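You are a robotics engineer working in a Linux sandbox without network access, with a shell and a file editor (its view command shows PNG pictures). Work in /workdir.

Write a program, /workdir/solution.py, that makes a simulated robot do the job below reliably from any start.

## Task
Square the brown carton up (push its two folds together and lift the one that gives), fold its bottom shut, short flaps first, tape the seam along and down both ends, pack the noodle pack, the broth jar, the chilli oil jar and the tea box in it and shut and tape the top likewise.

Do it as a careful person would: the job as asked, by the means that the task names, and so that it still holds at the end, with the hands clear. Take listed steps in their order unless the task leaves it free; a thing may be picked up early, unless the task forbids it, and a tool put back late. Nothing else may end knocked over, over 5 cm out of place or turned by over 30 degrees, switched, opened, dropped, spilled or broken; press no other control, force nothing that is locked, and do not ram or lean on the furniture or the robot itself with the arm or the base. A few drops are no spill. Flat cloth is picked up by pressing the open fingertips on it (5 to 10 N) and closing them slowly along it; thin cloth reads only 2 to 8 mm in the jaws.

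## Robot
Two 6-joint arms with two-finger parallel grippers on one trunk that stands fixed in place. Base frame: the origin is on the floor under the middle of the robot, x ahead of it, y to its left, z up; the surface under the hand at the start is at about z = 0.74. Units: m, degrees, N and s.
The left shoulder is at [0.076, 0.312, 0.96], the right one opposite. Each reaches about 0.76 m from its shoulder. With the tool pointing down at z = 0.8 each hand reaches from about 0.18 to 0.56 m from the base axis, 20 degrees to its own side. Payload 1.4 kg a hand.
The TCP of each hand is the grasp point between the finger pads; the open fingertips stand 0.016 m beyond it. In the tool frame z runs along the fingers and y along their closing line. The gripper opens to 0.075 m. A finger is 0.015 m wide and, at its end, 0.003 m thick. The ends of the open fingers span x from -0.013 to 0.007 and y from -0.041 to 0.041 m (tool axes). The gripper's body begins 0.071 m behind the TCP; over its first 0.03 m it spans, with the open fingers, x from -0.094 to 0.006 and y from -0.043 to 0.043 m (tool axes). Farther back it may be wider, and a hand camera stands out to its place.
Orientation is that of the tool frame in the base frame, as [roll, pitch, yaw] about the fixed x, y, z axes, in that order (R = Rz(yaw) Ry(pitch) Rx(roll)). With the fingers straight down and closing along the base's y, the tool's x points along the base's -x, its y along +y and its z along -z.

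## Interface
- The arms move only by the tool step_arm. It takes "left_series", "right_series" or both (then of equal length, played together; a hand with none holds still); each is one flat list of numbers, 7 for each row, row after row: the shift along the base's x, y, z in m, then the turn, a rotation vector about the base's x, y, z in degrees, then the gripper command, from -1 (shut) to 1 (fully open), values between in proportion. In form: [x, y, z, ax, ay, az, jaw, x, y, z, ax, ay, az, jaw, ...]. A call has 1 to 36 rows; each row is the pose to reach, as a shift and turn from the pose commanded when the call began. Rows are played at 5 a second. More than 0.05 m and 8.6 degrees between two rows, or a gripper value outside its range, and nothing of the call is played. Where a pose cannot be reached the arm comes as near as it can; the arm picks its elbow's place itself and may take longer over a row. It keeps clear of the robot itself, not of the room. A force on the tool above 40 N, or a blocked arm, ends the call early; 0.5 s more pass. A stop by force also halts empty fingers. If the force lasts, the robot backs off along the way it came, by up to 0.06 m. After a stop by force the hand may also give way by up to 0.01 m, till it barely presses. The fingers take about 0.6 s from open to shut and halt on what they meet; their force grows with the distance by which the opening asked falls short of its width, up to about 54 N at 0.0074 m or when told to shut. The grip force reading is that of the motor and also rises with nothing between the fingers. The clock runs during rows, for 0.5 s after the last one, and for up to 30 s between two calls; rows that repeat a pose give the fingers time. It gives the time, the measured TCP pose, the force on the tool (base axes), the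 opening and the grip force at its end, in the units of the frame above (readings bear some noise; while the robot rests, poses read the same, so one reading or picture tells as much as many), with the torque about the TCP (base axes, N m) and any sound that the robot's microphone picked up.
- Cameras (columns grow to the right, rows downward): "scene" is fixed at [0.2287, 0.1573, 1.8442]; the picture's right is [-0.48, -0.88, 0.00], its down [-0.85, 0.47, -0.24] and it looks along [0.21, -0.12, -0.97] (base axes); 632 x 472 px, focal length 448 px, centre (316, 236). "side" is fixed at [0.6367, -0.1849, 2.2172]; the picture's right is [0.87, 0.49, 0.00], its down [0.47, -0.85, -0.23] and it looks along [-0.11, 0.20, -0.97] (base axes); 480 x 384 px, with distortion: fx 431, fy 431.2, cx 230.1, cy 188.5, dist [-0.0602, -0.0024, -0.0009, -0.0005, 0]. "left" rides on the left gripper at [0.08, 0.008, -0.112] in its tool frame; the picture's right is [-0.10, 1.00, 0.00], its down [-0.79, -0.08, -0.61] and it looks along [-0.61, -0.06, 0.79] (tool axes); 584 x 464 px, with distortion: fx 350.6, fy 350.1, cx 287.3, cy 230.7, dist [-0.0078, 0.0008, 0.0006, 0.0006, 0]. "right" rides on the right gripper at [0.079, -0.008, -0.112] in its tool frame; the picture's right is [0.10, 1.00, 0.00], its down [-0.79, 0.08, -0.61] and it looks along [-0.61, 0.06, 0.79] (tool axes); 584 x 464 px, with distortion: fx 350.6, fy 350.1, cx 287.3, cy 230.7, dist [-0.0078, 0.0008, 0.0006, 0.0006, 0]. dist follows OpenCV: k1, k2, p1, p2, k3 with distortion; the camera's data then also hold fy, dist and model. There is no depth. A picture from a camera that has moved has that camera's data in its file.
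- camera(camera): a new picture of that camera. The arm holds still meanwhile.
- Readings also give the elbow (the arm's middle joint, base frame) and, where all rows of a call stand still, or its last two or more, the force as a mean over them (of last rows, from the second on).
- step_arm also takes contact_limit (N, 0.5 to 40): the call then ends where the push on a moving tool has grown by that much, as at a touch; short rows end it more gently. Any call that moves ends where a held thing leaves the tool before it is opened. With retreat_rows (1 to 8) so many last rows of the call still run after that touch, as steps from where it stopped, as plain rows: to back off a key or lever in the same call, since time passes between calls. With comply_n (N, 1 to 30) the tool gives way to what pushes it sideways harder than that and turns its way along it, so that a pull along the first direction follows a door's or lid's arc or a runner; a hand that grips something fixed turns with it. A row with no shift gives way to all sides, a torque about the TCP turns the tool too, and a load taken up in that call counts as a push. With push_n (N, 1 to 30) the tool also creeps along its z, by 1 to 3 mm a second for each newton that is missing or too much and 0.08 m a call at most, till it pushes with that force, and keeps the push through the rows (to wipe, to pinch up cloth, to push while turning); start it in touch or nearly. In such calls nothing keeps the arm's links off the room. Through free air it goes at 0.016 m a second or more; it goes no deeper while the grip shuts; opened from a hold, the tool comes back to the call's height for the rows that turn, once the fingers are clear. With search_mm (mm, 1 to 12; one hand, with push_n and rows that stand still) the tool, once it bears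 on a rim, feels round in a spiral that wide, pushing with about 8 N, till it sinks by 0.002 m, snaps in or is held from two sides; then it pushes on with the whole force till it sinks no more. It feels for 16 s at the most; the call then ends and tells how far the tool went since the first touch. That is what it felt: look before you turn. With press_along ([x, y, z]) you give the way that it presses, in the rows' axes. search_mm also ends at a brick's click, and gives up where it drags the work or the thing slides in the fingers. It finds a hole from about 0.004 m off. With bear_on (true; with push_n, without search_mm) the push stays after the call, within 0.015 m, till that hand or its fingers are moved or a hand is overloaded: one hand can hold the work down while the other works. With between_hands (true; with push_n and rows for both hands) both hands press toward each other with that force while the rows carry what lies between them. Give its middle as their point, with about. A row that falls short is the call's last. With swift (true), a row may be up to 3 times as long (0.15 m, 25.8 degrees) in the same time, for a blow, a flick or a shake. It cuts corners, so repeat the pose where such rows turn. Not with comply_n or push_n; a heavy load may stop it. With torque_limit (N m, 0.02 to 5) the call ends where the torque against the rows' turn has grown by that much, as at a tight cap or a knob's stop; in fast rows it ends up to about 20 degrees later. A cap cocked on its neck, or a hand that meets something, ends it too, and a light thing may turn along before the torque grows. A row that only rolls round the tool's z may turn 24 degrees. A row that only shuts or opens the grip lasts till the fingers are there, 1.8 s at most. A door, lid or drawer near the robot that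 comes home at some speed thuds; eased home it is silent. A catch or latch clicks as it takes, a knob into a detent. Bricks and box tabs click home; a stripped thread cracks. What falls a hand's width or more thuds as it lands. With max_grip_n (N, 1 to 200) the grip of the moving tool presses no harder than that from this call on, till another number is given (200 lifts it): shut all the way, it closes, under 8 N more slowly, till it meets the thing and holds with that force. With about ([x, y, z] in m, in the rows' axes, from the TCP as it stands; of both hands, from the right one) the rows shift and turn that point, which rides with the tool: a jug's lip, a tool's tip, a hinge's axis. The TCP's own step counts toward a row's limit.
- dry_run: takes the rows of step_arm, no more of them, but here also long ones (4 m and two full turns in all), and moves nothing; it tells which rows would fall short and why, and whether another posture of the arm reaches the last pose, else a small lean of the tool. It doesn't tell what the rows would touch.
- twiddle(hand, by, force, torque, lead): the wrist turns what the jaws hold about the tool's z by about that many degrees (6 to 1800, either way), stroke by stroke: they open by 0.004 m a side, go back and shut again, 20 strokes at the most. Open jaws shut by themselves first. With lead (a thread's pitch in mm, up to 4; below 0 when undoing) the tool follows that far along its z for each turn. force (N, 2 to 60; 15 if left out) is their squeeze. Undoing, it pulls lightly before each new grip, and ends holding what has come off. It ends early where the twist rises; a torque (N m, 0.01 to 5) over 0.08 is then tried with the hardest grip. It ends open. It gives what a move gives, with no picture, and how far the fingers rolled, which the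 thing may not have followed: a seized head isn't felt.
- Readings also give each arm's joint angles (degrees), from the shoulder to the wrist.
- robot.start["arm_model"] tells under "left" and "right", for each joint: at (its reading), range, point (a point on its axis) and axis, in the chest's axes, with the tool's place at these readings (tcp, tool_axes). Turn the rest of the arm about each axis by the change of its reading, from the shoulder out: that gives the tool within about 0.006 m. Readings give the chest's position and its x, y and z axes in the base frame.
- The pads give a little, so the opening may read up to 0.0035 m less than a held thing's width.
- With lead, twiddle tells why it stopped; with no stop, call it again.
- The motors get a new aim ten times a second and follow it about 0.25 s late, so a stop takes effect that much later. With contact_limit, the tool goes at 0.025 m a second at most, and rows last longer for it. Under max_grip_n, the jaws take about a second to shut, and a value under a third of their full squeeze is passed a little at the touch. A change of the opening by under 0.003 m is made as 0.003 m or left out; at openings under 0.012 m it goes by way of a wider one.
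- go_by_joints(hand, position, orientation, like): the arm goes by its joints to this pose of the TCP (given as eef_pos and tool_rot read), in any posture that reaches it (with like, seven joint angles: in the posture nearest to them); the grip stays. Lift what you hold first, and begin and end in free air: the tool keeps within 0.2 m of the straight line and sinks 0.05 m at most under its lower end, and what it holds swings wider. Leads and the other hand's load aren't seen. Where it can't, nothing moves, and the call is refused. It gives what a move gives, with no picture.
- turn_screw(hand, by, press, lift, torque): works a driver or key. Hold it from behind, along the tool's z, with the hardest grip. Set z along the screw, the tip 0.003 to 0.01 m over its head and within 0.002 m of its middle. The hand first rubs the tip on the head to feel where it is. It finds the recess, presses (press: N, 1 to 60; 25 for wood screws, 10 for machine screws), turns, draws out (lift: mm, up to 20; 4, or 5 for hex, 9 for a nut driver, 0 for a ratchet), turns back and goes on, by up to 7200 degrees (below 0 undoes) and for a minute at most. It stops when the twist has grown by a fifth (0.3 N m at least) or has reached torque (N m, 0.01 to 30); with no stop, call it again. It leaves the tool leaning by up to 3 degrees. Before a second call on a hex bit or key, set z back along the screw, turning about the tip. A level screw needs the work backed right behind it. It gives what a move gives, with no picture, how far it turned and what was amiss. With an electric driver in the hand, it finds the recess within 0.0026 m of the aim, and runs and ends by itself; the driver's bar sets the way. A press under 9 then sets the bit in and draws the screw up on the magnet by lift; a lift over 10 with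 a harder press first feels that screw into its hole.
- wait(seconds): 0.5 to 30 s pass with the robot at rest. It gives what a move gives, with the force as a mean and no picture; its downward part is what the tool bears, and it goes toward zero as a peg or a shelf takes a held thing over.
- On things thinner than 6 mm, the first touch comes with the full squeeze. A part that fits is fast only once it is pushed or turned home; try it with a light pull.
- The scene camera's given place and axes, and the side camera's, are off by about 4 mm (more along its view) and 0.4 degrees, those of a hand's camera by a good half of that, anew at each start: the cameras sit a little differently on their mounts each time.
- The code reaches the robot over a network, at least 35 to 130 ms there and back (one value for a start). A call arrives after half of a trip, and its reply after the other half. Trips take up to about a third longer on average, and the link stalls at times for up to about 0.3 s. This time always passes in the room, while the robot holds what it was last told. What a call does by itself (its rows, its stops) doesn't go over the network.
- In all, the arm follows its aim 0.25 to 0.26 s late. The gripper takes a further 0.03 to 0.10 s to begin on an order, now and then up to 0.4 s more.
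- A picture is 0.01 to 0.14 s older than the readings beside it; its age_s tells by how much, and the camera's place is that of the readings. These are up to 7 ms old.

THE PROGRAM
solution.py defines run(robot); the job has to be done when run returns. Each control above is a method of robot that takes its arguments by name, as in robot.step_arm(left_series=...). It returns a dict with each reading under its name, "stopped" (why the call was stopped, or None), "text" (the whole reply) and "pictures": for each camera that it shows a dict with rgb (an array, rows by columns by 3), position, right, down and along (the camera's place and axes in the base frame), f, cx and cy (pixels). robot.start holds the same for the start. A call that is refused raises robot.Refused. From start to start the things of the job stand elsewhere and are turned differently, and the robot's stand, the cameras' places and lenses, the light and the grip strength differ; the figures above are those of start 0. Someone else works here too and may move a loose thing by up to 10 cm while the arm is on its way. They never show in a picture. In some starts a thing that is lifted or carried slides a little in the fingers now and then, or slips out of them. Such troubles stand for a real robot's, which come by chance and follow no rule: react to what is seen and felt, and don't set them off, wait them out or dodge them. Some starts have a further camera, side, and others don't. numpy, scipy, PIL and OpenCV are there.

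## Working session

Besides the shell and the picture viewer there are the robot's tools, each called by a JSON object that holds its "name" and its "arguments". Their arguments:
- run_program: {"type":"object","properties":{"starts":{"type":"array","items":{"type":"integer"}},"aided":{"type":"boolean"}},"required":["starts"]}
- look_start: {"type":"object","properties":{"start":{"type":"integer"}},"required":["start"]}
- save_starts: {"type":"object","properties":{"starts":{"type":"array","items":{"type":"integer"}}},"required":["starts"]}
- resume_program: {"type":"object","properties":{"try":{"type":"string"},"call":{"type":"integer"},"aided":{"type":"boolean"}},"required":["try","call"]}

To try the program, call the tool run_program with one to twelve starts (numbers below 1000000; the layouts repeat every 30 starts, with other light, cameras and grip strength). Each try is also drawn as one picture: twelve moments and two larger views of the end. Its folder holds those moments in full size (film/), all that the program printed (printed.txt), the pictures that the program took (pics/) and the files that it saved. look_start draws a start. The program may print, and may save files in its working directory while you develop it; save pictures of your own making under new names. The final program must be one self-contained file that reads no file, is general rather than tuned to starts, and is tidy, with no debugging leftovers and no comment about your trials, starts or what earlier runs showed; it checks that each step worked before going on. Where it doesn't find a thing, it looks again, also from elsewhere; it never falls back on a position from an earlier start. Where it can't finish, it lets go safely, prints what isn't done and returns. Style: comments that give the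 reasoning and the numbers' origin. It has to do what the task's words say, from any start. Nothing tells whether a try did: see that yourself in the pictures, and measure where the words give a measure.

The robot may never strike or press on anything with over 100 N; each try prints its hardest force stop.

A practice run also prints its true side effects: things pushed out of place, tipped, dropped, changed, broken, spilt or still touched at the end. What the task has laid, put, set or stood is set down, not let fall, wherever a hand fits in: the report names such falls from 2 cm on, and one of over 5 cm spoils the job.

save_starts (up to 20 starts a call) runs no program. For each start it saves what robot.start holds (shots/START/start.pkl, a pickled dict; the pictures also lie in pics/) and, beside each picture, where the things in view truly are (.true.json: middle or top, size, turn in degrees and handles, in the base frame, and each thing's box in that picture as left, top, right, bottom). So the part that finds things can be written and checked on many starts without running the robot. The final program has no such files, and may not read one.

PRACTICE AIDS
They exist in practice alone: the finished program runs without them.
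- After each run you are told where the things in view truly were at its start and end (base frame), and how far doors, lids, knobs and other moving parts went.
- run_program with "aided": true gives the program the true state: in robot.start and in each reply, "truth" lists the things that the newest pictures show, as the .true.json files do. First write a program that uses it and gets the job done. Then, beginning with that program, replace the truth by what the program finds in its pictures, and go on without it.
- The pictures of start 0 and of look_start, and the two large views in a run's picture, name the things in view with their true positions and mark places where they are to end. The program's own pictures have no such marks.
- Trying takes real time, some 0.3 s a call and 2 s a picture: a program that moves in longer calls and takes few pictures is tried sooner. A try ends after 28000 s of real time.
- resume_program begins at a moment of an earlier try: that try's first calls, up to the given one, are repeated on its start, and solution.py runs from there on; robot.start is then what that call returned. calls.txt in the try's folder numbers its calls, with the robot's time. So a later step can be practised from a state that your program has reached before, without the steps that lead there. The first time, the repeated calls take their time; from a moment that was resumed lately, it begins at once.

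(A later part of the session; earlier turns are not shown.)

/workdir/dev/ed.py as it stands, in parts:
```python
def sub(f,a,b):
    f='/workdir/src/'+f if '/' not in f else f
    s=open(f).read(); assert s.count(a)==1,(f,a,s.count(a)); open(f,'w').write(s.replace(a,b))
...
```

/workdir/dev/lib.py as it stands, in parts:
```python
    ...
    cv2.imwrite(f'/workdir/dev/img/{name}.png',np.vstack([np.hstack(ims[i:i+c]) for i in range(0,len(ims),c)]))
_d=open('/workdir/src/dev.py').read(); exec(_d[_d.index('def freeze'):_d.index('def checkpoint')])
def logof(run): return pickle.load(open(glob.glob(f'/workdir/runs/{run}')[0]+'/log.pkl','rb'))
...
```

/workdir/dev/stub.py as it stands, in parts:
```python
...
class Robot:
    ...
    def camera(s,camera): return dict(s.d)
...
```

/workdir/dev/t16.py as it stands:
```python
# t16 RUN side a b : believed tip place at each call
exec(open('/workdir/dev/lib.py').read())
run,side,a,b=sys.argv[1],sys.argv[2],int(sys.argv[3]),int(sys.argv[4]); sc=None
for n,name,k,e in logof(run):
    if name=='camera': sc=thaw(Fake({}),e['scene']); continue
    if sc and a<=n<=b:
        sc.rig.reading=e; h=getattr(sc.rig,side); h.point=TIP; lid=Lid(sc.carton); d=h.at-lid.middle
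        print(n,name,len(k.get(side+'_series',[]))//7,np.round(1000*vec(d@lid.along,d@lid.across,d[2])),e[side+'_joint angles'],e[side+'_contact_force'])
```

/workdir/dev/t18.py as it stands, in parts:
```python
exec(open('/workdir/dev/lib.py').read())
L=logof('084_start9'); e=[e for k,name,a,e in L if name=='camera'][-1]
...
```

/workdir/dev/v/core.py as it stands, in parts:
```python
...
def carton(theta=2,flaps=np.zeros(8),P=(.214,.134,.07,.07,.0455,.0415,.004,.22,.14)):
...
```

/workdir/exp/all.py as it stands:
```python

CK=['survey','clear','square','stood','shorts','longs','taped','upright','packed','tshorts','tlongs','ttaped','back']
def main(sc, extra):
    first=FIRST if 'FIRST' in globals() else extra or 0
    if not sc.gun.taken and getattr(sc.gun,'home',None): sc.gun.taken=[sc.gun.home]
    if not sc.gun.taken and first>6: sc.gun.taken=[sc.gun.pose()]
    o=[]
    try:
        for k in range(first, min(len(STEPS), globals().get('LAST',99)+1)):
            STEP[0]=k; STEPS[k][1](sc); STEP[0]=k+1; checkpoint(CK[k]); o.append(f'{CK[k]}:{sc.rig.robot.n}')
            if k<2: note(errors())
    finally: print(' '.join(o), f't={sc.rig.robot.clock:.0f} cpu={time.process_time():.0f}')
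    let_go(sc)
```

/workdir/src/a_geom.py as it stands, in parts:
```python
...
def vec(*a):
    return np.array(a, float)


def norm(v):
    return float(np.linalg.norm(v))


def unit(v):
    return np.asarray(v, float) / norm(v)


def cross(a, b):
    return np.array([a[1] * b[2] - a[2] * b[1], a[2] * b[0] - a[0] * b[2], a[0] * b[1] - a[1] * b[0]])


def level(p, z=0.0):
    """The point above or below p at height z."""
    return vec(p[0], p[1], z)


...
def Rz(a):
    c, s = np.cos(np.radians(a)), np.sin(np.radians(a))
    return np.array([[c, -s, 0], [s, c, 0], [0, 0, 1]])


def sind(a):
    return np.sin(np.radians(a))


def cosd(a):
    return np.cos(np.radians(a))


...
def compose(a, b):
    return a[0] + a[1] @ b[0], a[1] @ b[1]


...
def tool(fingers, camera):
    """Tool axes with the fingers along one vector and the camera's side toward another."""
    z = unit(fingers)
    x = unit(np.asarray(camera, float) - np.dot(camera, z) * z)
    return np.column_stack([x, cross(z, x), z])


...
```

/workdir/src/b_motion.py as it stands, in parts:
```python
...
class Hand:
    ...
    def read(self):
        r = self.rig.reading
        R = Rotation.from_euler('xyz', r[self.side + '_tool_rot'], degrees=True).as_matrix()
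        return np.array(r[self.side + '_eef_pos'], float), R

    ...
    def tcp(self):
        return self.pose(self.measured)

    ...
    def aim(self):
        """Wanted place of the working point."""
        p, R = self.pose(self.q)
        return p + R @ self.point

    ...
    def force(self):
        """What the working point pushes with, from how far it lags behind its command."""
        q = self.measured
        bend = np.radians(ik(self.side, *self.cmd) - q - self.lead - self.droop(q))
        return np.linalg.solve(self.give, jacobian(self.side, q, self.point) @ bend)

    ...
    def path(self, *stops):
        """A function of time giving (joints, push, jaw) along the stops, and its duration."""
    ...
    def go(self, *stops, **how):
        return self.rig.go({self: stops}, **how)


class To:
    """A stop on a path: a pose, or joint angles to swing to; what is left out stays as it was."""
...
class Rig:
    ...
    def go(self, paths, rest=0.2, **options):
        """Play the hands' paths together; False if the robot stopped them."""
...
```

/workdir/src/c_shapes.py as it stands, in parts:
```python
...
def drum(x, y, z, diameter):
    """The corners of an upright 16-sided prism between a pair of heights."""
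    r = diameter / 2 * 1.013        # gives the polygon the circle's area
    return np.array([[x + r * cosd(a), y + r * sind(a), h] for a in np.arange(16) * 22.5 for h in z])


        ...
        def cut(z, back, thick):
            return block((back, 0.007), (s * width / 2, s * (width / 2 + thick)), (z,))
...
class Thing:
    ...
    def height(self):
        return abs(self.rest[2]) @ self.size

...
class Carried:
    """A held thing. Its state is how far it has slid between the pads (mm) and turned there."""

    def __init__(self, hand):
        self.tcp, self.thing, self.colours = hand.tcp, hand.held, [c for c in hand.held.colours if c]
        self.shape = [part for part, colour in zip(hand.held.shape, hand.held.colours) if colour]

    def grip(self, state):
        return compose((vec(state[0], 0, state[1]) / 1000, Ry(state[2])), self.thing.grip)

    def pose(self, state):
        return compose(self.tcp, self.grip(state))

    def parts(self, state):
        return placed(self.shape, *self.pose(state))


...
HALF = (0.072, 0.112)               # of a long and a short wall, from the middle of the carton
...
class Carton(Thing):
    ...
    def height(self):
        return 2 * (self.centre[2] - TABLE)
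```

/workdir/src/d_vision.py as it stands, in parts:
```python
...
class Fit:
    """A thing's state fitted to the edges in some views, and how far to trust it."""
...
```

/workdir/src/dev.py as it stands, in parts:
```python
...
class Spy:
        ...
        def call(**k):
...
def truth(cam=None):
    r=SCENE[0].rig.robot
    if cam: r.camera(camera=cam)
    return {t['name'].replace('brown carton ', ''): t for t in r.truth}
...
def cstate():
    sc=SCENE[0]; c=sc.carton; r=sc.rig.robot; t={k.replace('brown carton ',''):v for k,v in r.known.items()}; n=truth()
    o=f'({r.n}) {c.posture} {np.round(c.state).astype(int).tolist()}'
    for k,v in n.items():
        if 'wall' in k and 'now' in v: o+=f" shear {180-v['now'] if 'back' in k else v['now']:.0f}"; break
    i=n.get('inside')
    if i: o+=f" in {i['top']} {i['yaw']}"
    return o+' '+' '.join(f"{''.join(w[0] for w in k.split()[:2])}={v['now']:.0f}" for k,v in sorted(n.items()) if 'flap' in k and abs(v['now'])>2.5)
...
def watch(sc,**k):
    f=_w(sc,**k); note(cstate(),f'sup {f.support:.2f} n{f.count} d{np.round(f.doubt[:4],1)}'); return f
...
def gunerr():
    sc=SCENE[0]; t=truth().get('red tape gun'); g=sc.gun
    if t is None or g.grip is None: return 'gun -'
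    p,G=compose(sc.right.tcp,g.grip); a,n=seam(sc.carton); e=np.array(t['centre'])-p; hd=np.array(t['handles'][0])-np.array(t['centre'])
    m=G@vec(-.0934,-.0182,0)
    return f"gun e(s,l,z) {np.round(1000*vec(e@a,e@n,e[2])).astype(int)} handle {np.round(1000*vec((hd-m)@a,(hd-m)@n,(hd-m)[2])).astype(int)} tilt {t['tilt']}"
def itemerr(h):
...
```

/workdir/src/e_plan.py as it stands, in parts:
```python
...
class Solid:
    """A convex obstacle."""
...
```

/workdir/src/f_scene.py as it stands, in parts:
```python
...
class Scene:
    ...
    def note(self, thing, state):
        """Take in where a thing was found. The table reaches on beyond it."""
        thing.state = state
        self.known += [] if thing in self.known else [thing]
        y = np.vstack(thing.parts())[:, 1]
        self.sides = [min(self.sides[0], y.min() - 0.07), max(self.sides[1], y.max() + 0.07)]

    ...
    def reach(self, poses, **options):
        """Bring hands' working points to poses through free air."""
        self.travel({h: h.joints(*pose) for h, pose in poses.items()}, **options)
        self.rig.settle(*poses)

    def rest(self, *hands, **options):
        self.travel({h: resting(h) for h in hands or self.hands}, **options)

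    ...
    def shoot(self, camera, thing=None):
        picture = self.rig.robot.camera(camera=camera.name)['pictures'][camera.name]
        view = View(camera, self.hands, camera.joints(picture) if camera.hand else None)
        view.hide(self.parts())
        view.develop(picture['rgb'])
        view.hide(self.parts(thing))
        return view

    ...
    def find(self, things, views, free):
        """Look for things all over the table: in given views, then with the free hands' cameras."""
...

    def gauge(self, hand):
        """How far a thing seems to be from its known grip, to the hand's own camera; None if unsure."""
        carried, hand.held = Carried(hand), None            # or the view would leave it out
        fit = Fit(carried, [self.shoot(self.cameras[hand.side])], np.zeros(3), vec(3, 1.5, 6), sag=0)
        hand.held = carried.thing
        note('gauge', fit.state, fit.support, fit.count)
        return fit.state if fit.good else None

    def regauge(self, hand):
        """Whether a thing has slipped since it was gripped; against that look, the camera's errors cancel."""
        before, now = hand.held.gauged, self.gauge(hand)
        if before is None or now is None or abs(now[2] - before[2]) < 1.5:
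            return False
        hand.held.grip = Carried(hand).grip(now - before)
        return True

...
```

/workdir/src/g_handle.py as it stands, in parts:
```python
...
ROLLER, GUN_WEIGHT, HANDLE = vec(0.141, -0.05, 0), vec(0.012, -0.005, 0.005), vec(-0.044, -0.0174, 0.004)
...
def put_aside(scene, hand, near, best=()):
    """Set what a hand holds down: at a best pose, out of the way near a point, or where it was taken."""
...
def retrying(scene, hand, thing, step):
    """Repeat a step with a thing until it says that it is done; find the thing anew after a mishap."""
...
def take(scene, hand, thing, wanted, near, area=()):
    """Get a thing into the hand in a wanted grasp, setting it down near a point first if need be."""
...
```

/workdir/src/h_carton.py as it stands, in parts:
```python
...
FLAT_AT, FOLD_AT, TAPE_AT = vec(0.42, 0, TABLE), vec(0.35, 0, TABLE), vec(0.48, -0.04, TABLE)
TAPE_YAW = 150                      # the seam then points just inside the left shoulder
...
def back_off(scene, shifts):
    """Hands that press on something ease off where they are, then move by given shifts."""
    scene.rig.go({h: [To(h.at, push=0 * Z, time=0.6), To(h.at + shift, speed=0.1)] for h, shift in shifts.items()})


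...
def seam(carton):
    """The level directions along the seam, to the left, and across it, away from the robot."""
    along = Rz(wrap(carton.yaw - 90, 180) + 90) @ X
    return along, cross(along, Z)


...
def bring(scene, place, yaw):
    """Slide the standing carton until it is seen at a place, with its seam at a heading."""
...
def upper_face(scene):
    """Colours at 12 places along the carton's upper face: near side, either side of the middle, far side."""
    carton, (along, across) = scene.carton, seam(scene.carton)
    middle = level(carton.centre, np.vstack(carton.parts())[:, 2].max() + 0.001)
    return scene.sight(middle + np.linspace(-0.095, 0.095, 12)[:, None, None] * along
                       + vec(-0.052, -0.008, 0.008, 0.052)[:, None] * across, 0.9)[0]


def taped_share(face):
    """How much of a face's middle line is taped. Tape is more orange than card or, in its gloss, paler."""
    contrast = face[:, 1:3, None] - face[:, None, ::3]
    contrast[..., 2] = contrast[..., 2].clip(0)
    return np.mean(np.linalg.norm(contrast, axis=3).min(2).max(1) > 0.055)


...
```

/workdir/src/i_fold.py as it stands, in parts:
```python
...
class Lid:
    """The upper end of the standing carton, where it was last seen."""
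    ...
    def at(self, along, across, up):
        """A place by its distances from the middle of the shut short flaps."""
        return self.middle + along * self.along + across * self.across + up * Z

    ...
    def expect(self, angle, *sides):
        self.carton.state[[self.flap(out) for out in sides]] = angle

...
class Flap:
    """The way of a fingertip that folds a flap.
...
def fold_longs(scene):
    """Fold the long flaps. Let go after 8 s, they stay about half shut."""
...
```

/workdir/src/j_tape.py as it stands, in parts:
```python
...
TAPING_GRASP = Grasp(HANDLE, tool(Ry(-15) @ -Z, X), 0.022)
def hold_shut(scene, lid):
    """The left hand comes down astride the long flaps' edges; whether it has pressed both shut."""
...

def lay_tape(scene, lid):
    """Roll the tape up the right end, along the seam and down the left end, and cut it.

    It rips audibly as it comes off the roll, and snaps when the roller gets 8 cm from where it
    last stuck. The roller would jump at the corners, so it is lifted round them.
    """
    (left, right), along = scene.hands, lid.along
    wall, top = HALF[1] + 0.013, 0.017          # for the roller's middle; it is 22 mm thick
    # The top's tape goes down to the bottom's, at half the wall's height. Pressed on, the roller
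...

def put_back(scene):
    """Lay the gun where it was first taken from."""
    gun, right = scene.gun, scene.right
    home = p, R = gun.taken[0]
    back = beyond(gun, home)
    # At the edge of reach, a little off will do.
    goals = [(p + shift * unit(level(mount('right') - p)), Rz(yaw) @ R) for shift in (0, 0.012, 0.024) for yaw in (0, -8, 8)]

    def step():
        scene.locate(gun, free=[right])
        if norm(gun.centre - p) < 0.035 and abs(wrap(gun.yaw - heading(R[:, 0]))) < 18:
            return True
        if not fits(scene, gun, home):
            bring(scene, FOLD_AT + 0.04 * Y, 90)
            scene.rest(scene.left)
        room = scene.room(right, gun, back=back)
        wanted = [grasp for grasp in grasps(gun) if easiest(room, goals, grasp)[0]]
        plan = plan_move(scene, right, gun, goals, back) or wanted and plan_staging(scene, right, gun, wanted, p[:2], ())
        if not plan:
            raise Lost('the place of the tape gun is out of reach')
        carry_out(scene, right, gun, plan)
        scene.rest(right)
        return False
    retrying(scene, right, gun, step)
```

```bash
cd /workdir && cat > /tmp/e.py <<'EOF'
import sys; sys.path.insert(0,'/workdir/dev')
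from ed import *
f='j_tape.py'
cut(f,'def lay_tape','def put_back','''class Taping:
    """One pass of the gun: up the right end, along the seam and down the left end.

    The tape rips audibly as it comes off the roll, and snaps when the roller gets 8 cm from where
    it last stuck. It sticks only on shut flaps, and within 15 mm of the seam.
    """

    WALL, TOP = HALF[1] + 0.013, 0.017          # for the roller's middle; it is 22 mm thick

    def __init__(self, scene):
        self.scene, self.hand, self.lid = scene, scene.right, Lid(scene.carton)
        self.aside = 0                          # how far the arm errs across the seam
        self.holds = False                      # whether tape has got onto the flaps
        # The top's tape goes down to the bottom's, at half the wall's height. Pressed on, the roller
        # ends 7 mm under its aim at the first end and 3 mm over it at the second.
        self.low = (-0.029, -0.041) if scene.carton.posture == 'upright' else (-0.05, -0.055)

    @property
    def position(self):
        return (self.hand.at - self.lid.middle) @ self.lid.along

    def axes(self, lean):
        nose, across = -cosd(lean) * Z - sind(lean) * self.lid.along, self.lid.across
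        return np.column_stack([nose, cross(nose, across), -across]) @ self.scene.gun.grip[1].T

    def to(self, s, z, push=0 * Z, **pace):
        # The handle leans ahead more and more, so that the roller leads at the second end too,
        # and the arm trails more and more toward the robot.
        share = np.interp(s, (-0.06, 0.09), (0, 1))
        return To(self.lid.at(s, 0.005 * share - 0.001 - self.aside, z), self.axes(60 * share), push=push, **{'speed': 0.035, **pace})

    def roll(self, *stops, rips=0, may_snap=False):
        done, heard = self.hand.go(*stops), self.scene.rig.heard
        a = self.hand.at - self.lid.middle
        note(f"{a@self.lid.along*1e3:.0f},{a@self.lid.across*1e3:.0f},{a[2]*1e3:.0f} F{self.hand.force@self.lid.along:.1f},{self.hand.force[2]:.1f}" + ' R' * heard.count(' rip') + ' SNAP' * ('snap' in heard), gunerr(), cstate().split('shear')[-1])
        if not self.hand.holds:
            raise Slipped
        return done and (may_snap or 'snap' not in heard) and heard.count(' rip') >= rips

    def approach(self):
        """Bring the roller near the right end, and see where it truly is."""
        scene, hand = self.scene, self.hand
        for again in (False, True):
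            hand.point = compose(scene.gun.grip, (ROLLER, np.eye(3)))[0]
            stop = self.to(-self.WALL - 0.025, self.low[0])
            scene.reach({hand: (stop.p, stop.R)})
            if again or not scene.regauge(hand):        # a slip of 5 degrees makes 15 mm
                break
        self.aside = scene.misplacement(hand) @ self.lid.across
        note(gunerr(), f'aside {1000*self.aside:.1f}')

    def lay(self):
        """Roll the tape on and cut it. The roller would jump at the corners, so it is lifted round them."""
        to, roll, wall, top, low = self.to, self.roll, self.WALL, self.TOP, self.low
        left, lid, along = self.scene.left, self.lid, self.lid.along
        if not roll(to(-wall, low[0]), to(-wall, low[0], 5.5 * along, time=1), may_snap=True):
            return False
        first = self.position
        if not roll(to(first, 0.001, 5.5 * along), rips=1, may_snap=True):
            return False
        self.holds = True
        if not roll(to(first - 0.002, 0.001, time=0.6), to(first - 0.006, top + 0.019), to(first + 0.027, top + 0.017),
                    to(first + 0.027, top, -7 * Z, time=1.2), to(-0.055, top, -7 * Z), rips=1):
            return False
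        # The tape now holds the flaps, and the left hand only has to keep the carton from sliding.
        aside = lid.at(0.01, 0.054, 0.006)
        left.go(To(push=0 * Z), To(left.aim + 0.03 * Z, speed=0.06),
                To(aside + 0.03 * Z, tool(-Z - 0.89 * lid.across - 0.63 * along, along) @ Rz(10), jaw=-1),
                To(aside, speed=0.05), To(push=-18 * Z))
        if not roll(*[to(s, top, -7 * Z, speed=0.04) for s in np.linspace(-0.03, 0.1, 6)], rips=3):
            return False
        if not roll(to(0.1, top + 0.004, time=0.6), to(wall + 0.01, top + 0.006), to(wall + 0.01, -0.006),
                    to(wall, -0.006, -5 * along, time=0.8)):
            return False
        if not roll(to(self.position, low[1], -5 * along), rips=1, may_snap=True):
            return False
        # Tipping the handle back brings the blade onto the tape.
        for lean in (50, 42, 34, 26):
            if not roll(To(R=self.axes(lean), spin=20)):
                break
        note('cut', 'snap' in self.scene.rig.heard)
        return True

    def run(self):
        """Whether the pass went well. The hands leave the carton in any case."""
        scene, lid, (left, right) = self.scene, self.lid, self.scene.hands
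        try:
            self.approach()
            done = hold_shut(scene, lid) and self.lay()
        finally:
            back_off(scene, {right: 0.025 * unit(level(right.at - lid.middle)) + 0.01 * Z})
            back_off(scene, {left: 0.05 * Z + 0.02 * lid.across})
            scene.rest(left)
        right.go(To(level(right.aim, max(right.aim[2], lid.middle[2] + 0.05))))
        if done:
            lid.expect(90, lid.along, -lid.along, lid.across, -lid.across)
        return done


def tape(scene):
    """Tape the upper seam, and lay the gun down."""
    carton, gun, (left, right), passes = scene.carton, scene.gun, scene.hands, []

    def step():
        bring(scene, TAPE_AT, TAPE_YAW)
        scene.rest(left)
        if not take(scene, right, gun, [TAPING_GRASP], vec(0.36, -0.36), [Solid(drum(*TAPE_AT[:2], (0.6, 0.9), 0.32))]):
            return False
        watch(scene)
        in_place = norm(level(carton.centre - TAPE_AT)) < 0.045
        passes.append(Taping(scene))
        done = in_place and passes[-1].run()
        put_aside(scene, right, vec(0.42, -0.45), gun.taken[:carton.posture == 'upright'])
        if in_place and not any(taping.holds for taping in passes):
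            fold_longs(scene)       # the tape has not stuck, so they did not shut
            return False
        watch(scene)
        share = taped_share(upper_face(scene))
        note('taped', done, share, cstate())
        return done and share > 0.7
    retrying(scene, right, gun, step)


''')
f='c_shapes.py'
sub(f,'''    """A held thing. Its state is how far it has slid between the pads (mm) and turned there."""''','''    """A held thing.

    Its state is how far it has slid between the pads (mm) and turned there, and how far the hand
    is from where it is thought to be (mm).
    """''')
sub(f,'''        return compose(self.tcp, self.grip(state))
''','''        return compose((self.tcp[0] + state[3:] / 1000, self.tcp[1]), self.grip(state))
''')
f='f_scene.py'
cut(f,'    def gauge','    def regauge','''    def fit_held(self, hand, cameras, spread):
        """The state of a held thing as some cameras see it; None if they are unsure."""
        carried, hand.held = Carried(hand), None            # or the views would leave it out
        fit = Fit(carried, [self.shoot(c) for c in cameras], np.zeros(6), spread, sag=0)
        hand.held = carried.thing
        note('gauge', fit.state, round(fit.support, 2), fit.count, fit.doubt)
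        return fit.state if fit.good else None

    def gauge(self, hand):
        """How far a thing seems to be from its known grip, to the hand's own camera."""
        return self.fit_held(hand, [self.cameras[hand.side]], vec(3, 1.5, 6, 0, 0, 0))

    def misplacement(self, hand):
        """How far a held thing is from where it is thought to be; under a load the arms err by up to 1 cm."""
        state = self.fit_held(hand, self.fixed, vec(0, 0, 0, 8, 8, 4))
        return np.zeros(3) if state is None else state[3:] / 1000

''')
EOF
python3 /tmp/e.py; sed -n 345,356p src/d_vision.py; grep -n "gauge\|Carried" src/k_pack.py; python3 - <<'EOF'
import re
s=open('/workdir/src/dev.py').read()
s=s.replace('''    return f"gun e(s,l,z) {np.round(1000*vec(e@a,e@n,e[2])).astype(int)} handle''','''    i=truth().get('inside'); ro=f" roller {1000*(np.array(t['centre'])+G@ROLLER-1.4*(hd-m)-(i['top'] if i else sc.carton.centre))@n:.0f}"
    return f"gun e(s,l,z) {np.round(1000*vec(e@a,e@n,e[2])).astype(int)}{ro} handle''')
open('/workdir/src/dev.py','w').write(s)
EOF
sed -i 's|+(-?\[0-9\]+)\\\]\.\*/(\\2,\\3)/|+(-?[0-9]+)\\] roller (-?[0-9]+).*/(\\2,\\3;\\4)/|; s|s/^gun e\.\*/\\n/|s/^gun e.*\\] (roller -?[0-9]+).*(aside.*)/\\n(\\1 \\2)/|' dev/tp; cat dev/tp; ./mk all.py
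```

```text
        self.support = self.count / max(1, sum(m[2] for m in matches))
        self.seen = max(v.outline(thing, self.state)[2] for v in views)

    @property
    def good(self):
        """Half of the outline in view lies on edges, and that fixes the place to a few mm."""
        return self.support > 0.5 and self.count >= 15 and self.doubt[:2].max() < 4 and self.doubt[2] < 6


def calibrate(carton, views):
    """Fit the arms' and cameras' errors so that all views agree on the flat carton.

#!/bin/bash
# tp run : one line per taping
for f in /workdir/runs/$1*/notes.txt; do echo -n "$(echo $f | cut -d/ -f4)"; grep -E '^(-?[0-9]+,-?[0-9]+,-?[0-9]+ F|taped|cut|gun e|\([0-9]+\) astride)' $f | sed -E 's/^gun e.*\] (roller -?[0-9]+).*(aside.*)/\n(\1 \2)/; s/^\(([0-9]+)\) astride.* e(\[[^]]*\]).*/(\1) \2/; s/ F[-0-9.]+,[-0-9.]+//; s/ gun e\(s,l,z\) \[ *(-?[0-9]+) +(-?[0-9]+) +(-?[0-9]+)\] roller (-?[0-9]+).*/(\2,\3;\4)/; s/ gun -.*//; s/^taped (\w+) (....?).*/=\1 \2/; s/ R/R/g; s/ +/ /g' | tr '\n' ' ' | sed -E 's/  +\(/\n  (/g'; echo; done
```

{"name": "run_program", "arguments": {"starts": [6,7,9,10,11,14,0,1], "aided": true}}

```text
start 6: the program ran to its end; ended at 1277 s after 677 calls; force stops 0; side effects: none; picture: runs/085_start6/film.png
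truly, at the start (base frame, m): brown carton middle [0.503, -0.028, 0.742], turned -93.0 degrees; noodle pack middle [0.414, 0.196, 0.761], turned -125.0 degrees; brown carton inside top [0.464, -0.026, 0.813], turned -93.0 degrees; broth jar middle [0.307, -0.221, 0.773], turned 61.0 degrees; chilli oil jar middle [0.522, -0.364, 0.769], turned 19.0 degrees; tea box middle [0.549, 0.252, 0.77], turned -24.0 degrees; brown carton back bottom flap middle [0.415, -0.163, 0.751], turned to 0.0 degrees (shut 90.0, open 0.0); brown carton left bottom flap middle [0.428, 0.016, 0.748], turned to 0.0 degrees (shut 90.0, open 0.0); brown carton front bottom flap middle [0.422, -0.023, 0.742], turned to 0.0 degrees (shut 90.0, open 0.0); brown carton back wall middle [0.496, -0.168, 0.751], turned to 178.0 degrees (shut 90.0, open 0.0); brown carton left wall middle [0.505, 0.012, 0.748], turned to 2.0 degrees (shut 90.0, open 0.0); brown carton back top flap middle [0.577, -0.172, 0.751], turned to 0.0 degrees (shut 90.0, open 0.0); brown carton left top flap middle [0.583, 0.008, 0.748], turned to 0.0 degrees (shut 90.0, open 0.0); brown carton front top flap middle [0.585, -0.032, 0.742], turned to 0.0 degrees (shut 90.0, open 0.0); red tape gun middle [0.522, -0.525, 0.769], turned 21.0 degrees
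truly, at the end (base frame, m): brown carton middle [0.507, 0.031, 0.787], turned -31.0 degrees; red tape gun middle [0.523, -0.519, 0.769], turned 22.0 degrees; brown carton back wall middle [0.429, -0.09, 0.787], turned to 88.0 degrees (shut 90.0, open 0.0); brown carton back top flap middle [0.447, -0.059, 0.833], turned to 90.3 degrees (shut 90.0, open 0.0); brown carton right top flap middle [0.534, -0.068, 0.829], turned to 90.0 degrees (shut 90.0, open 0.0)
truly, parts that move: brown carton back bottom flap turns from 90 (shut) to 0 (open) degrees: 0 at the start, -15.4 to 90.9 on the way, 90 at the end; brown carton left bottom flap turns from 90 (shut) to 0 (open) degrees: 0 at the start, 0 to 163.1 on the way, 89.7 at the end; brown carton front bottom flap turns from 90 (shut) to 0 (open) degrees: 0 at the start, -1.5 to 90.6 on the way, 90 at the end; brown carton back wall turns from 90 (shut) to 0 (open) degrees: 178 at the start, 45 to 178 on the way, 88 at the end; brown carton left wall turns from 90 (shut) to 0 (open) degrees: 2 at the start, 2 to 135 on the way, 92 at the end; brown carton back top flap turns from 90 (shut) to 0 (open) degrees: 0 at the start, -1.5 to 90.3 on the way, 90.3 at the end; brown carton left top flap turns from 90 (shut) to 0 (open) degrees: 0 at the start, 0 to 105.8 on the way, 90 at the end; brown carton front top flap turns from 90 (shut) to 0 (open) degrees: 0 at the start, 0 to 90.3 on the way, 90.3 at the end
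survey:50 clear:106 square:137 stood:145 shorts:173 longs:225 taped:287 upright:336 packed:459 tshorts:475 tlongs:585 ttaped:650 back:675 t=1273 cpu=59
slack 175l:0

start 7: the program ran to its end; ended at 1240 s after 666 calls; force stops 0; side effects: none; picture: runs/085_start7/film.png
truly, at the start (base frame, m): brown carton middle [0.437, -0.039, 0.742], turned -94.0 degrees; noodle pack middle [0.593, 0.168, 0.761], turned -123.0 degrees; brown carton inside top [0.397, -0.036, 0.813], turned -94.0 degrees; broth jar middle [0.541, -0.354, 0.773], turned 19.0 degrees; chilli oil jar middle [0.643, -0.308, 0.769], turned 47.0 degrees; tea box middle [0.391, 0.272, 0.77], turned -21.0 degrees; brown carton left bottom flap middle [0.362, 0.007, 0.748], turned to 0.0 degrees (shut 90.0, open 0.0); brown carton front bottom flap middle [0.355, -0.033, 0.742], turned to 0.0 degrees (shut 90.0, open 0.0); brown carton left wall middle [0.439, 0.001, 0.748], turned to 2.0 degrees (shut 90.0, open 0.0); brown carton back bottom flap middle [0.346, -0.172, 0.751], turned to 0.0 degrees (shut 90.0, open 0.0); brown carton right bottom flap middle [0.347, -0.213, 0.744], turned to -0.0 degrees (shut 90.0, open 0.0); brown carton back wall middle [0.427, -0.178, 0.751], turned to 178.0 degrees (shut 90.0, open 0.0); brown carton right wall middle [0.424, -0.218, 0.744], turned to 2.0 degrees (shut 90.0, open 0.0); brown carton left top flap middle [0.517, -0.004, 0.748], turned to 0.0 degrees (shut 90.0, open 0.0); brown carton front top flap middle [0.518, -0.044, 0.742], turned to 0.0 degrees (shut 90.0, open 0.0); brown carton back top flap middle [0.508, -0.184, 0.751], turned to 0.0 degrees (shut 90.0, open 0.0)
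truly, at the end (base frame, m): brown carton middle [0.52, 0.02, 0.787], turned -32.0 degrees; brown carton back wall middle [0.44, -0.099, 0.787], turned to 87.4 degrees (shut 90.0, open 0.0); brown carton back top flap middle [0.458, -0.069, 0.833], turned to 90.3 degrees (shut 90.0, open 0.0); red tape gun middle [0.609, -0.489, 0.769], turned -7.0 degrees; brown carton left wall middle [0.385, 0.019, 0.787], turned to 92.6 degrees (shut 90.0, open 0.0); brown carton right top flap middle [0.546, -0.078, 0.829], turned to 90.0 degrees (shut 90.0, open 0.0)
truly, parts that move: brown carton left bottom flap turns from 90 (shut) to 0 (open) degrees: 0 at the start, 0 to 162.7 on the way, 89.9 at the end; brown carton front bottom flap turns from 90 (shut) to 0 (open) degrees: 0 at the start, -1.6 to 90.6 on the way, 90 at the end; brown carton left wall turns from 90 (shut) to 0 (open) degrees: 2 at the start, 2 to 135 on the way, 92.6 at the end; brown carton back bottom flap turns from 90 (shut) to 0 (open) degrees: 0 at the start, -16.1 to 90.8 on the way, 90 at the end; brown carton right bottom flap turns from 90 (shut) to 0 (open) degrees: -0 at the start, -0.1 to 163.8 on the way, 89.7 at the end; brown carton back wall turns from 90 (shut) to 0 (open) degrees: 178 at the start, 45 to 178 on the way, 87.4 at the end; brown carton right wall turns from 90 (shut) to 0 (open) degrees: 2 at the start, 2 to 135 on the way, 92.6 at the end; brown carton left top flap turns from 90 (shut) to 0 (open) degrees: 0 at the start, 0 to 105.8 on the way, 90 at the end
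survey:46 clear:85 square:117 stood:125 shorts:154 longs:213 taped:275 upright:326 packed:464 tshorts:479 tlongs:534 ttaped:608 back:664 t=1235 cpu=59
slack 0r:2 654r:1

start 9: the program ran to its end; ended at 1358 s after 729 calls; force stops 0; side effects: none; picture: runs/085_start9/film.png
truly, at the start (base frame, m): brown carton middle [0.517, 0.062, 0.742], turned -114.0 degrees; noodle pack middle [0.414, 0.301, 0.761], turned -66.0 degrees; brown carton inside top [0.481, 0.079, 0.813], turned -114.0 degrees; broth jar middle [0.43, -0.247, 0.773], turned 56.0 degrees; chilli oil jar middle [0.649, -0.144, 0.769], turned 29.0 degrees; tea box middle [0.571, 0.25, 0.77], turned -2.0 degrees; brown carton right bottom flap middle [0.372, -0.07, 0.744], turned to -0.0 degrees (shut 90.0, open 0.0); brown carton back bottom flap middle [0.385, -0.032, 0.751], turned to 0.0 degrees (shut 90.0, open 0.0); brown carton right wall middle [0.443, -0.102, 0.744], turned to 2.0 degrees (shut 90.0, open 0.0); brown carton back wall middle [0.46, -0.065, 0.751], turned to 178.0 degrees (shut 90.0, open 0.0); brown carton right top flap middle [0.514, -0.134, 0.744], turned to -0.0 degrees (shut 90.0, open 0.0); brown carton back top flap middle [0.534, -0.099, 0.751], turned to 0.0 degrees (shut 90.0, open 0.0); brown carton front bottom flap middle [0.443, 0.096, 0.742], turned to 0.0 degrees (shut 90.0, open 0.0); brown carton left bottom flap middle [0.463, 0.131, 0.748], turned to 0.0 degrees (shut 90.0, open 0.0); brown carton left wall middle [0.534, 0.099, 0.748], turned to 2.0 degrees (shut 90.0, open 0.0); brown carton front top flap middle [0.591, 0.029, 0.742], turned to 0.0 degrees (shut 90.0, open 0.0)
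truly, at the end (base frame, m): brown carton middle [0.525, 0.025, 0.787], turned -32.0 degrees; brown carton back wall middle [0.445, -0.094, 0.787], turned to 88.2 degrees (shut 90.0, open 0.0); brown carton back top flap middle [0.464, -0.064, 0.833], turned to 90.3 degrees (shut 90.0, open 0.0); brown carton left wall middle [0.39, 0.025, 0.787], turned to 91.8 degrees (shut 90.0, open 0.0); brown carton right top flap middle [0.55, -0.074, 0.829], turned to 90.0 degrees (shut 90.0, open 0.0)
truly, parts that move: brown carton right bottom flap turns from 90 (shut) to 0 (open) degrees: -0 at the start, -0 to 163.9 on the way, 89.7 at the end; brown carton back bottom flap turns from 90 (shut) to 0 (open) degrees: 0 at the start, -16.2 to 90.9 on the way, 90 at the end; brown carton right wall turns from 90 (shut) to 0 (open) degrees: 2 at the start, 2 to 135 on the way, 91.8 at the end; brown carton back wall turns from 90 (shut) to 0 (open) degrees: 178 at the start, 45 to 178 on the way, 88.2 at the end; brown carton right top flap turns from 90 (shut) to 0 (open) degrees: -0 at the start, -0 to 105 on the way, 90 at the end; brown carton back top flap turns from 90 (shut) to 0 (open) degrees: 0 at the start, -0.7 to 90.3 on the way, 90.3 at the end; brown carton front bottom flap turns from 90 (shut) to 0 (open) degrees: 0 at the start, 0 to 90.7 on the way, 90 at the end; brown carton left bottom flap turns from 90 (shut) to 0 (open) degrees: 0 at the start, 0 to 162.9 on the way, 89.7 at the end
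survey:47 clear:119 square:163 stood:171 shorts:199 longs:248 taped:320 upright:383 packed:549 tshorts:567 tlongs:620 ttaped:676 back:727 t=1354 cpu=65
slack 89r:1 104r:2 201l:-3 203l:2 357l:2 361l:2 697r:1 710r:-90 714r:2 716r:-90

start 10: the program ran to its end; ended at 1378 s after 750 calls; force stops 0; side effects: none; picture: runs/085_start10/film.png
truly, at the start (base frame, m): brown carton middle [0.45, 0.213, 0.742], turned -106.0 degrees; noodle pack middle [0.611, 0.362, 0.761], turned 163.0 degrees; brown carton inside top [0.412, 0.223, 0.813], turned -106.0 degrees; broth jar middle [0.642, -0.124, 0.773], turned -130.0 degrees; chilli oil jar middle [0.508, -0.128, 0.769], turned -75.0 degrees; tea box middle [0.655, 0.204, 0.77], turned -46.0 degrees; red tape gun middle [0.436, -0.304, 0.769], turned -19.0 degrees; brown carton left bottom flap middle [0.386, 0.272, 0.748], turned to 0.0 degrees (shut 90.0, open 0.0); brown carton front bottom flap middle [0.372, 0.235, 0.742], turned to 0.0 degrees (shut 90.0, open 0.0); brown carton left wall middle [0.461, 0.251, 0.748], turned to 2.0 degrees (shut 90.0, open 0.0); brown carton back bottom flap middle [0.334, 0.1, 0.751], turned to 0.0 degrees (shut 90.0, open 0.0); brown carton right bottom flap middle [0.327, 0.06, 0.744], turned to -0.0 degrees (shut 90.0, open 0.0); brown carton back wall middle [0.412, 0.078, 0.751], turned to 178.0 degrees (shut 90.0, open 0.0); brown carton left top flap middle [0.535, 0.23, 0.748], turned to 0.0 degrees (shut 90.0, open 0.0); brown carton front top flap middle [0.528, 0.191, 0.742], turned to 0.0 degrees (shut 90.0, open 0.0); brown carton back top flap middle [0.49, 0.056, 0.751], turned to 0.0 degrees (shut 90.0, open 0.0)
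truly, at the end (base frame, m): brown carton middle [0.517, 0.022, 0.787], turned -32.0 degrees; red tape gun middle [0.447, -0.302, 0.769], turned -17.0 degrees; brown carton back wall middle [0.446, -0.103, 0.787], turned to 92.7 degrees (shut 90.0, open 0.0); brown carton back top flap middle [0.465, -0.072, 0.833], turned to 90.3 degrees (shut 90.0, open 0.0); brown carton right top flap middle [0.546, -0.082, 0.829], turned to 90.0 degrees (shut 90.0, open 0.0)
truly, parts that move: brown carton left bottom flap turns from 90 (shut) to 0 (open) degrees: 0 at the start, 0 to 162.9 on the way, 89.7 at the end; brown carton front bottom flap turns from 90 (shut) to 0 (open) degrees: 0 at the start, 0 to 90.6 on the way, 90 at the end; brown carton left wall turns from 90 (shut) to 0 (open) degrees: 2 at the start, 2 to 135 on the way, 87.3 at the end; brown carton back bottom flap turns from 90 (shut) to 0 (open) degrees: 0 at the start, -17.7 to 90.9 on the way, 90 at the end; brown carton right bottom flap turns from 90 (shut) to 0 (open) degrees: -0 at the start, -0 to 164.2 on the way, 89.8 at the end; brown carton back wall turns from 90 (shut) to 0 (open) degrees: 178 at the start, 45 to 178 on the way, 92.7 at the end; brown carton left top flap turns from 90 (shut) to 0 (open) degrees: 0 at the start, 0 to 106.7 on the way, 90 at the end; brown carton front top flap turns from 90 (shut) to 0 (open) degrees: 0 at the start, 0 to 90.4 on the way, 90.3 at the end
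survey:51 clear:94 square:124 stood:132 shorts:162 longs:215 taped:302 upright:365 packed:579 tshorts:595 tlongs:645 ttaped:715 back:748 t=1374 cpu=75
slack 0l:1 532l:-90 536l:2 537l:-90

start 11: the program ran to its end; ended at 1322 s after 708 calls; force stops 0; side effects: none; picture: runs/085_start11/film.png
truly, at the start (base frame, m): brown carton middle [0.463, -0.052, 0.742], turned 165.0 degrees; noodle pack middle [0.508, 0.181, 0.761], turned -151.0 degrees; brown carton inside top [0.473, -0.014, 0.813], turned 165.0 degrees; broth jar middle [0.702, -0.092, 0.773], turned -52.0 degrees; chilli oil jar middle [0.469, -0.247, 0.769], turned -166.0 degrees; tea box middle [0.565, 0.315, 0.77], turned 55.0 degrees; brown carton back top flap middle [0.307, -0.095, 0.751], turned to 0.0 degrees (shut 90.0, open 0.0); brown carton back wall middle [0.328, -0.017, 0.751], turned to 178.0 degrees (shut 90.0, open 0.0); brown carton front top flap middle [0.442, -0.131, 0.742], turned to 0.0 degrees (shut 90.0, open 0.0); brown carton left top flap middle [0.482, -0.137, 0.748], turned to 0.0 degrees (shut 90.0, open 0.0); brown carton back bottom flap middle [0.348, 0.062, 0.751], turned to 0.0 degrees (shut 90.0, open 0.0); brown carton left wall middle [0.502, -0.062, 0.748], turned to 2.0 degrees (shut 90.0, open 0.0); brown carton front bottom flap middle [0.484, 0.026, 0.742], turned to 0.0 degrees (shut 90.0, open 0.0); brown carton left bottom flap middle [0.521, 0.012, 0.748], turned to 0.0 degrees (shut 90.0, open 0.0); red tape gun middle [0.517, -0.434, 0.769], turned 19.0 degrees
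truly, at the end (base frame, m): brown carton middle [0.517, 0.022, 0.787], turned -32.0 degrees; red tape gun middle [0.522, -0.431, 0.769], turned 20.0 degrees; brown carton back wall middle [0.436, -0.096, 0.787], turned to 87.6 degrees (shut 90.0, open 0.0); brown carton back top flap middle [0.455, -0.066, 0.833], turned to 90.3 degrees (shut 90.0, open 0.0); brown carton right top flap middle [0.542, -0.076, 0.829], turned to 90.0 degrees (shut 90.0, open 0.0)
truly, parts that move: brown carton back top flap turns from 90 (shut) to 0 (open) degrees: 0 at the start, -1.5 to 90.3 on the way, 90.3 at the end; brown carton back wall turns from 90 (shut) to 0 (open) degrees: 178 at the start, 45 to 178 on the way, 87.6 at the end; brown carton front top flap turns from 90 (shut) to 0 (open) degrees: 0 at the start, 0 to 90.4 on the way, 90.3 at the end; brown carton left top flap turns from 90 (shut) to 0 (open) degrees: 0 at the start, 0 to 106.7 on the way, 90 at the end; brown carton back bottom flap turns from 90 (shut) to 0 (open) degrees: 0 at the start, -15.6 to 90.9 on the way, 90 at the end; brown carton left wall turns from 90 (shut) to 0 (open) degrees: 2 at the start, 2 to 135 on the way, 92.4 at the end; brown carton front bottom flap turns from 90 (shut) to 0 (open) degrees: 0 at the start, 0 to 90.6 on the way, 90 at the end; brown carton left bottom flap turns from 90 (shut) to 0 (open) degrees: 0 at the start, 0 to 162 on the way, 89.7 at the end
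survey:45 clear:86 square:137 stood:144 shorts:174 longs:244 taped:311 upright:370 packed:525 tshorts:541 tlongs:606 ttaped:685 back:706 t=1317 cpu=62
slack 176l:2 330r:-1 334r:2 335r:-5

start 14: the program ran to its end; ended at 1289 s after 660 calls; force stops 0; side effects: none; picture: runs/085_start14/film.png
truly, at the start (base frame, m): noodle pack middle [0.52, 0.389, 0.761], turned -94.0 degrees; brown carton inside top [0.544, 0.147, 0.813], turned 155.0 degrees; broth jar middle [0.472, -0.12, 0.773], turned 109.0 degrees; chilli oil jar middle [0.657, -0.098, 0.769], turned -44.0 degrees; tea box middle [0.62, 0.395, 0.77], turned 103.0 degrees; brown carton right bottom flap middle [0.396, 0.256, 0.744], turned to -0.0 degrees (shut 90.0, open 0.0); brown carton back bottom flap middle [0.434, 0.243, 0.751], turned to 0.0 degrees (shut 90.0, open 0.0); brown carton right wall middle [0.363, 0.186, 0.744], turned to 2.0 degrees (shut 90.0, open 0.0); brown carton back wall middle [0.4, 0.169, 0.751], turned to 178.0 degrees (shut 90.0, open 0.0)
truly, at the end (base frame, m): brown carton middle [0.519, 0.019, 0.787], turned -32.0 degrees; brown carton back wall middle [0.437, -0.1, 0.787], turned to 87.5 degrees (shut 90.0, open 0.0); brown carton back top flap middle [0.456, -0.069, 0.833], turned to 90.3 degrees (shut 90.0, open 0.0); brown carton right top flap middle [0.544, -0.079, 0.829], turned to 90.0 degrees (shut 90.0, open 0.0); brown carton left wall middle [0.383, 0.019, 0.787], turned to 92.5 degrees (shut 90.0, open 0.0)
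truly, parts that move: brown carton right bottom flap turns from 90 (shut) to 0 (open) degrees: -0 at the start, -0 to 162.4 on the way, 89.9 at the end; brown carton back bottom flap turns from 90 (shut) to 0 (open) degrees: 0 at the start, -15.5 to 90.9 on the way, 90 at the end; brown carton right wall turns from 90 (shut) to 0 (open) degrees: 2 at the start, 2 to 135 on the way, 92.5 at the end; brown carton back wall turns from 90 (shut) to 0 (open) degrees: 178 at the start, 45 to 178 on the way, 87.5 at the end; brown carton back top flap turns from 90 (shut) to 0 (open) degrees: 0 at the start, -1.5 to 90.3 on the way, 90.3 at the end; brown carton front bottom flap turns from 90 (shut) to 0 (open) degrees: 0 at the start, 0 to 90.6 on the way, 90 at the end; brown carton left bottom flap turns from 90 (shut) to 0 (open) degrees: 0 at the start, 0 to 162.8 on the way, 89.8 at the end; brown carton left wall turns from 90 (shut) to 0 (open) degrees: 2 at the start, 2 to 135 on the way, 92.5 at the end
survey:50 clear:89 square:136 stood:144 shorts:174 longs:238 taped:317 upright:367 packed:499 tshorts:515 tlongs:566 ttaped:638 back:658 t=1284 cpu=61
slack 593r:2 597r:2

start 0: the program ran to its end; ended at 1506 s after 836 calls; force stops 0; side effects: none; picture: runs/085_start0/film.png
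truly, at the start (base frame, m): brown carton middle [0.494, 0.032, 0.742], turned -79.0 degrees; noodle pack middle [0.526, 0.315, 0.761], turned 98.0 degrees; brown carton inside top [0.455, 0.024, 0.813], turned -79.0 degrees; broth jar middle [0.611, -0.252, 0.773], turned -84.0 degrees; chilli oil jar middle [0.682, -0.185, 0.769], turned -12.0 degrees; tea box middle [0.739, 0.296, 0.77], turned -172.0 degrees; red tape gun middle [0.588, -0.437, 0.769], turned -8.0 degrees; brown carton right bottom flap middle [0.453, -0.16, 0.744], turned to -0.0 degrees (shut 90.0, open 0.0); brown carton back bottom flap middle [0.441, -0.121, 0.751], turned to 0.0 degrees (shut 90.0, open 0.0)
truly, at the end (base frame, m): brown carton middle [0.516, 0.02, 0.787], turned -29.0 degrees; brown carton back wall middle [0.443, -0.104, 0.787], turned to 87.9 degrees (shut 90.0, open 0.0); brown carton back top flap middle [0.46, -0.072, 0.833], turned to 90.3 degrees (shut 90.0, open 0.0); red tape gun middle [0.593, -0.433, 0.769], turned -7.0 degrees; brown carton right top flap middle [0.547, -0.077, 0.829], turned to 90.0 degrees (shut 90.0, open 0.0); brown carton left top flap middle [0.412, -0.007, 0.829], turned to 90.0 degrees (shut 90.0, open 0.0)
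truly, parts that move: brown carton right bottom flap turns from 90 (shut) to 0 (open) degrees: -0 at the start, -0.1 to 163.2 on the way, 89.7 at the end; brown carton back bottom flap turns from 90 (shut) to 0 (open) degrees: 0 at the start, -15.6 to 90.9 on the way, 90 at the end; brown carton left bottom flap turns from 90 (shut) to 0 (open) degrees: 0 at the start, 0 to 162.5 on the way, 89.8 at the end; brown carton front bottom flap turns from 90 (shut) to 0 (open) degrees: 0 at the start, -0.9 to 90.6 on the way, 90 at the end; brown carton left wall turns from 90 (shut) to 0 (open) degrees: 2 at the start, 2 to 135 on the way, 92.1 at the end; brown carton left top flap turns from 90 (shut) to 0 (open) degrees: 0 at the start, 0 to 105.9 on the way, 90 at the end; brown carton front top flap turns from 90 (shut) to 0 (open) degrees: 0 at the start, 0 to 90.3 on the way, 90.3 at the end; brown carton back wall turns from 90 (shut) to 0 (open) degrees: 178 at the start, 45 to 178 on the way, 87.9 at the end
survey:47 clear:75 square:107 stood:115 shorts:145 longs:207 taped:277 upright:327 packed:486 tshorts:503 tlongs:731 ttaped:811 back:834 t=1501 cpu=58

start 1: the program ran to its end; ended at 751 s after 423 calls; force stops 0; side effects: none; picture: runs/085_start1/film.png
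truly, at the start (base frame, m): brown carton middle [0.444, 0.194, 0.742], turned 22.0 degrees; noodle pack middle [0.727, 0.392, 0.761], turned 137.0 degrees; brown carton inside top [0.459, 0.157, 0.813], turned 22.0 degrees; broth jar middle [0.602, -0.006, 0.773], turned -91.0 degrees; chilli oil jar middle [0.483, -0.045, 0.769], turned -54.0 degrees; tea box middle [0.422, 0.391, 0.77], turned 138.0 degrees; brown carton left top flap middle [0.378, 0.25, 0.748], turned to 0.0 degrees (shut 90.0, open 0.0); brown carton front top flap middle [0.413, 0.269, 0.742], turned to 0.0 degrees (shut 90.0, open 0.0); brown carton left wall middle [0.407, 0.179, 0.748], turned to 2.0 degrees (shut 90.0, open 0.0); red tape gun middle [0.438, -0.26, 0.769], turned 15.0 degrees; brown carton left bottom flap middle [0.436, 0.107, 0.748], turned to 0.0 degrees (shut 90.0, open 0.0); brown carton front bottom flap middle [0.475, 0.118, 0.742], turned to 0.0 degrees (shut 90.0, open 0.0); brown carton back top flap middle [0.543, 0.322, 0.751], turned to 0.0 degrees (shut 90.0, open 0.0); brown carton back wall middle [0.574, 0.246, 0.751], turned to 178.0 degrees (shut 90.0, open 0.0); brown carton back bottom flap middle [0.604, 0.171, 0.751], turned to 0.0 degrees (shut 90.0, open 0.0); brown carton right bottom flap middle [0.64, 0.19, 0.744], turned to -0.0 degrees (shut 90.0, open 0.0)
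truly, at the end (base frame, m): brown carton middle [0.425, 0.003, 0.787], turned -88.0 degrees; noodle pack middle [0.766, 0.362, 0.761], turned 119.0 degrees; brown carton inside top [0.353, 0.0, 0.748], turned -88.0 degrees; broth jar middle [0.629, -0.43, 0.773], turned -150.0 degrees; chilli oil jar middle [0.592, -0.336, 0.769], turned -75.0 degrees; tea box middle [0.405, 0.417, 0.77], turned 161.0 degrees; red tape gun middle [0.41, -0.449, 0.769], turned 169.0 degrees; brown carton left top flap middle [0.35, 0.115, 0.865], turned to 0.8 degrees (shut 90.0, open 0.0); brown carton right top flap middle [0.357, -0.108, 0.865], turned to -0.1 degrees (shut 90.0, open 0.0); brown carton left wall middle [0.35, 0.115, 0.787], turned to 92.4 degrees (shut 90.0, open 0.0); brown carton right wall middle [0.357, -0.108, 0.787], turned to 92.4 degrees (shut 90.0, open 0.0); brown carton back top flap middle [0.282, 0.004, 0.869], turned to 0.5 degrees (shut 90.0, open 0.0); brown carton left bottom flap middle [0.349, 0.08, 0.749], turned to 96.1 degrees (shut 90.0, open 0.0); brown carton right bottom flap middle [0.357, -0.073, 0.75], turned to 96.5 degrees (shut 90.0, open 0.0); brown carton front top flap middle [0.425, 0.003, 0.869], turned to 0.9 degrees (shut 90.0, open 0.0)
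truly, parts that move: brown carton left top flap turns from 90 (shut) to 0 (open) degrees: 0 at the start, 0 to 0.9 on the way, 0.8 at the end; brown carton front top flap turns from 90 (shut) to 0 (open) degrees: 0 at the start, 0 to 5.8 on the way, 0.9 at the end; brown carton left wall turns from 90 (shut) to 0 (open) degrees: 2 at the start, 2 to 135 on the way, 92.4 at the end; brown carton left bottom flap turns from 90 (shut) to 0 (open) degrees: 0 at the start, 0 to 162.3 on the way, 96.1 at the end; brown carton front bottom flap turns from 90 (shut) to 0 (open) degrees: 0 at the start, 0 to 90.6 on the way, 90.5 at the end; brown carton back top flap turns from 90 (shut) to 0 (open) degrees: 0 at the start, -1.5 to 3.2 on the way, 0.5 at the end; brown carton back wall turns from 90 (shut) to 0 (open) degrees: 178 at the start, 45 to 178 on the way, 87.6 at the end; brown carton back bottom flap turns from 90 (shut) to 0 (open) degrees: 0 at the start, -17.8 to 90.8 on the way, 90.5 at the end
  (348) the left forearm leant on something, up to 13 N
survey:47 clear:92 square:147 stood:156 shorts:186 longs:234 taped:302 upright:357 t=751 cpu=52
(423) Stuck('the noodle pack cannot be handled') pack:2637 retrying:1742
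```

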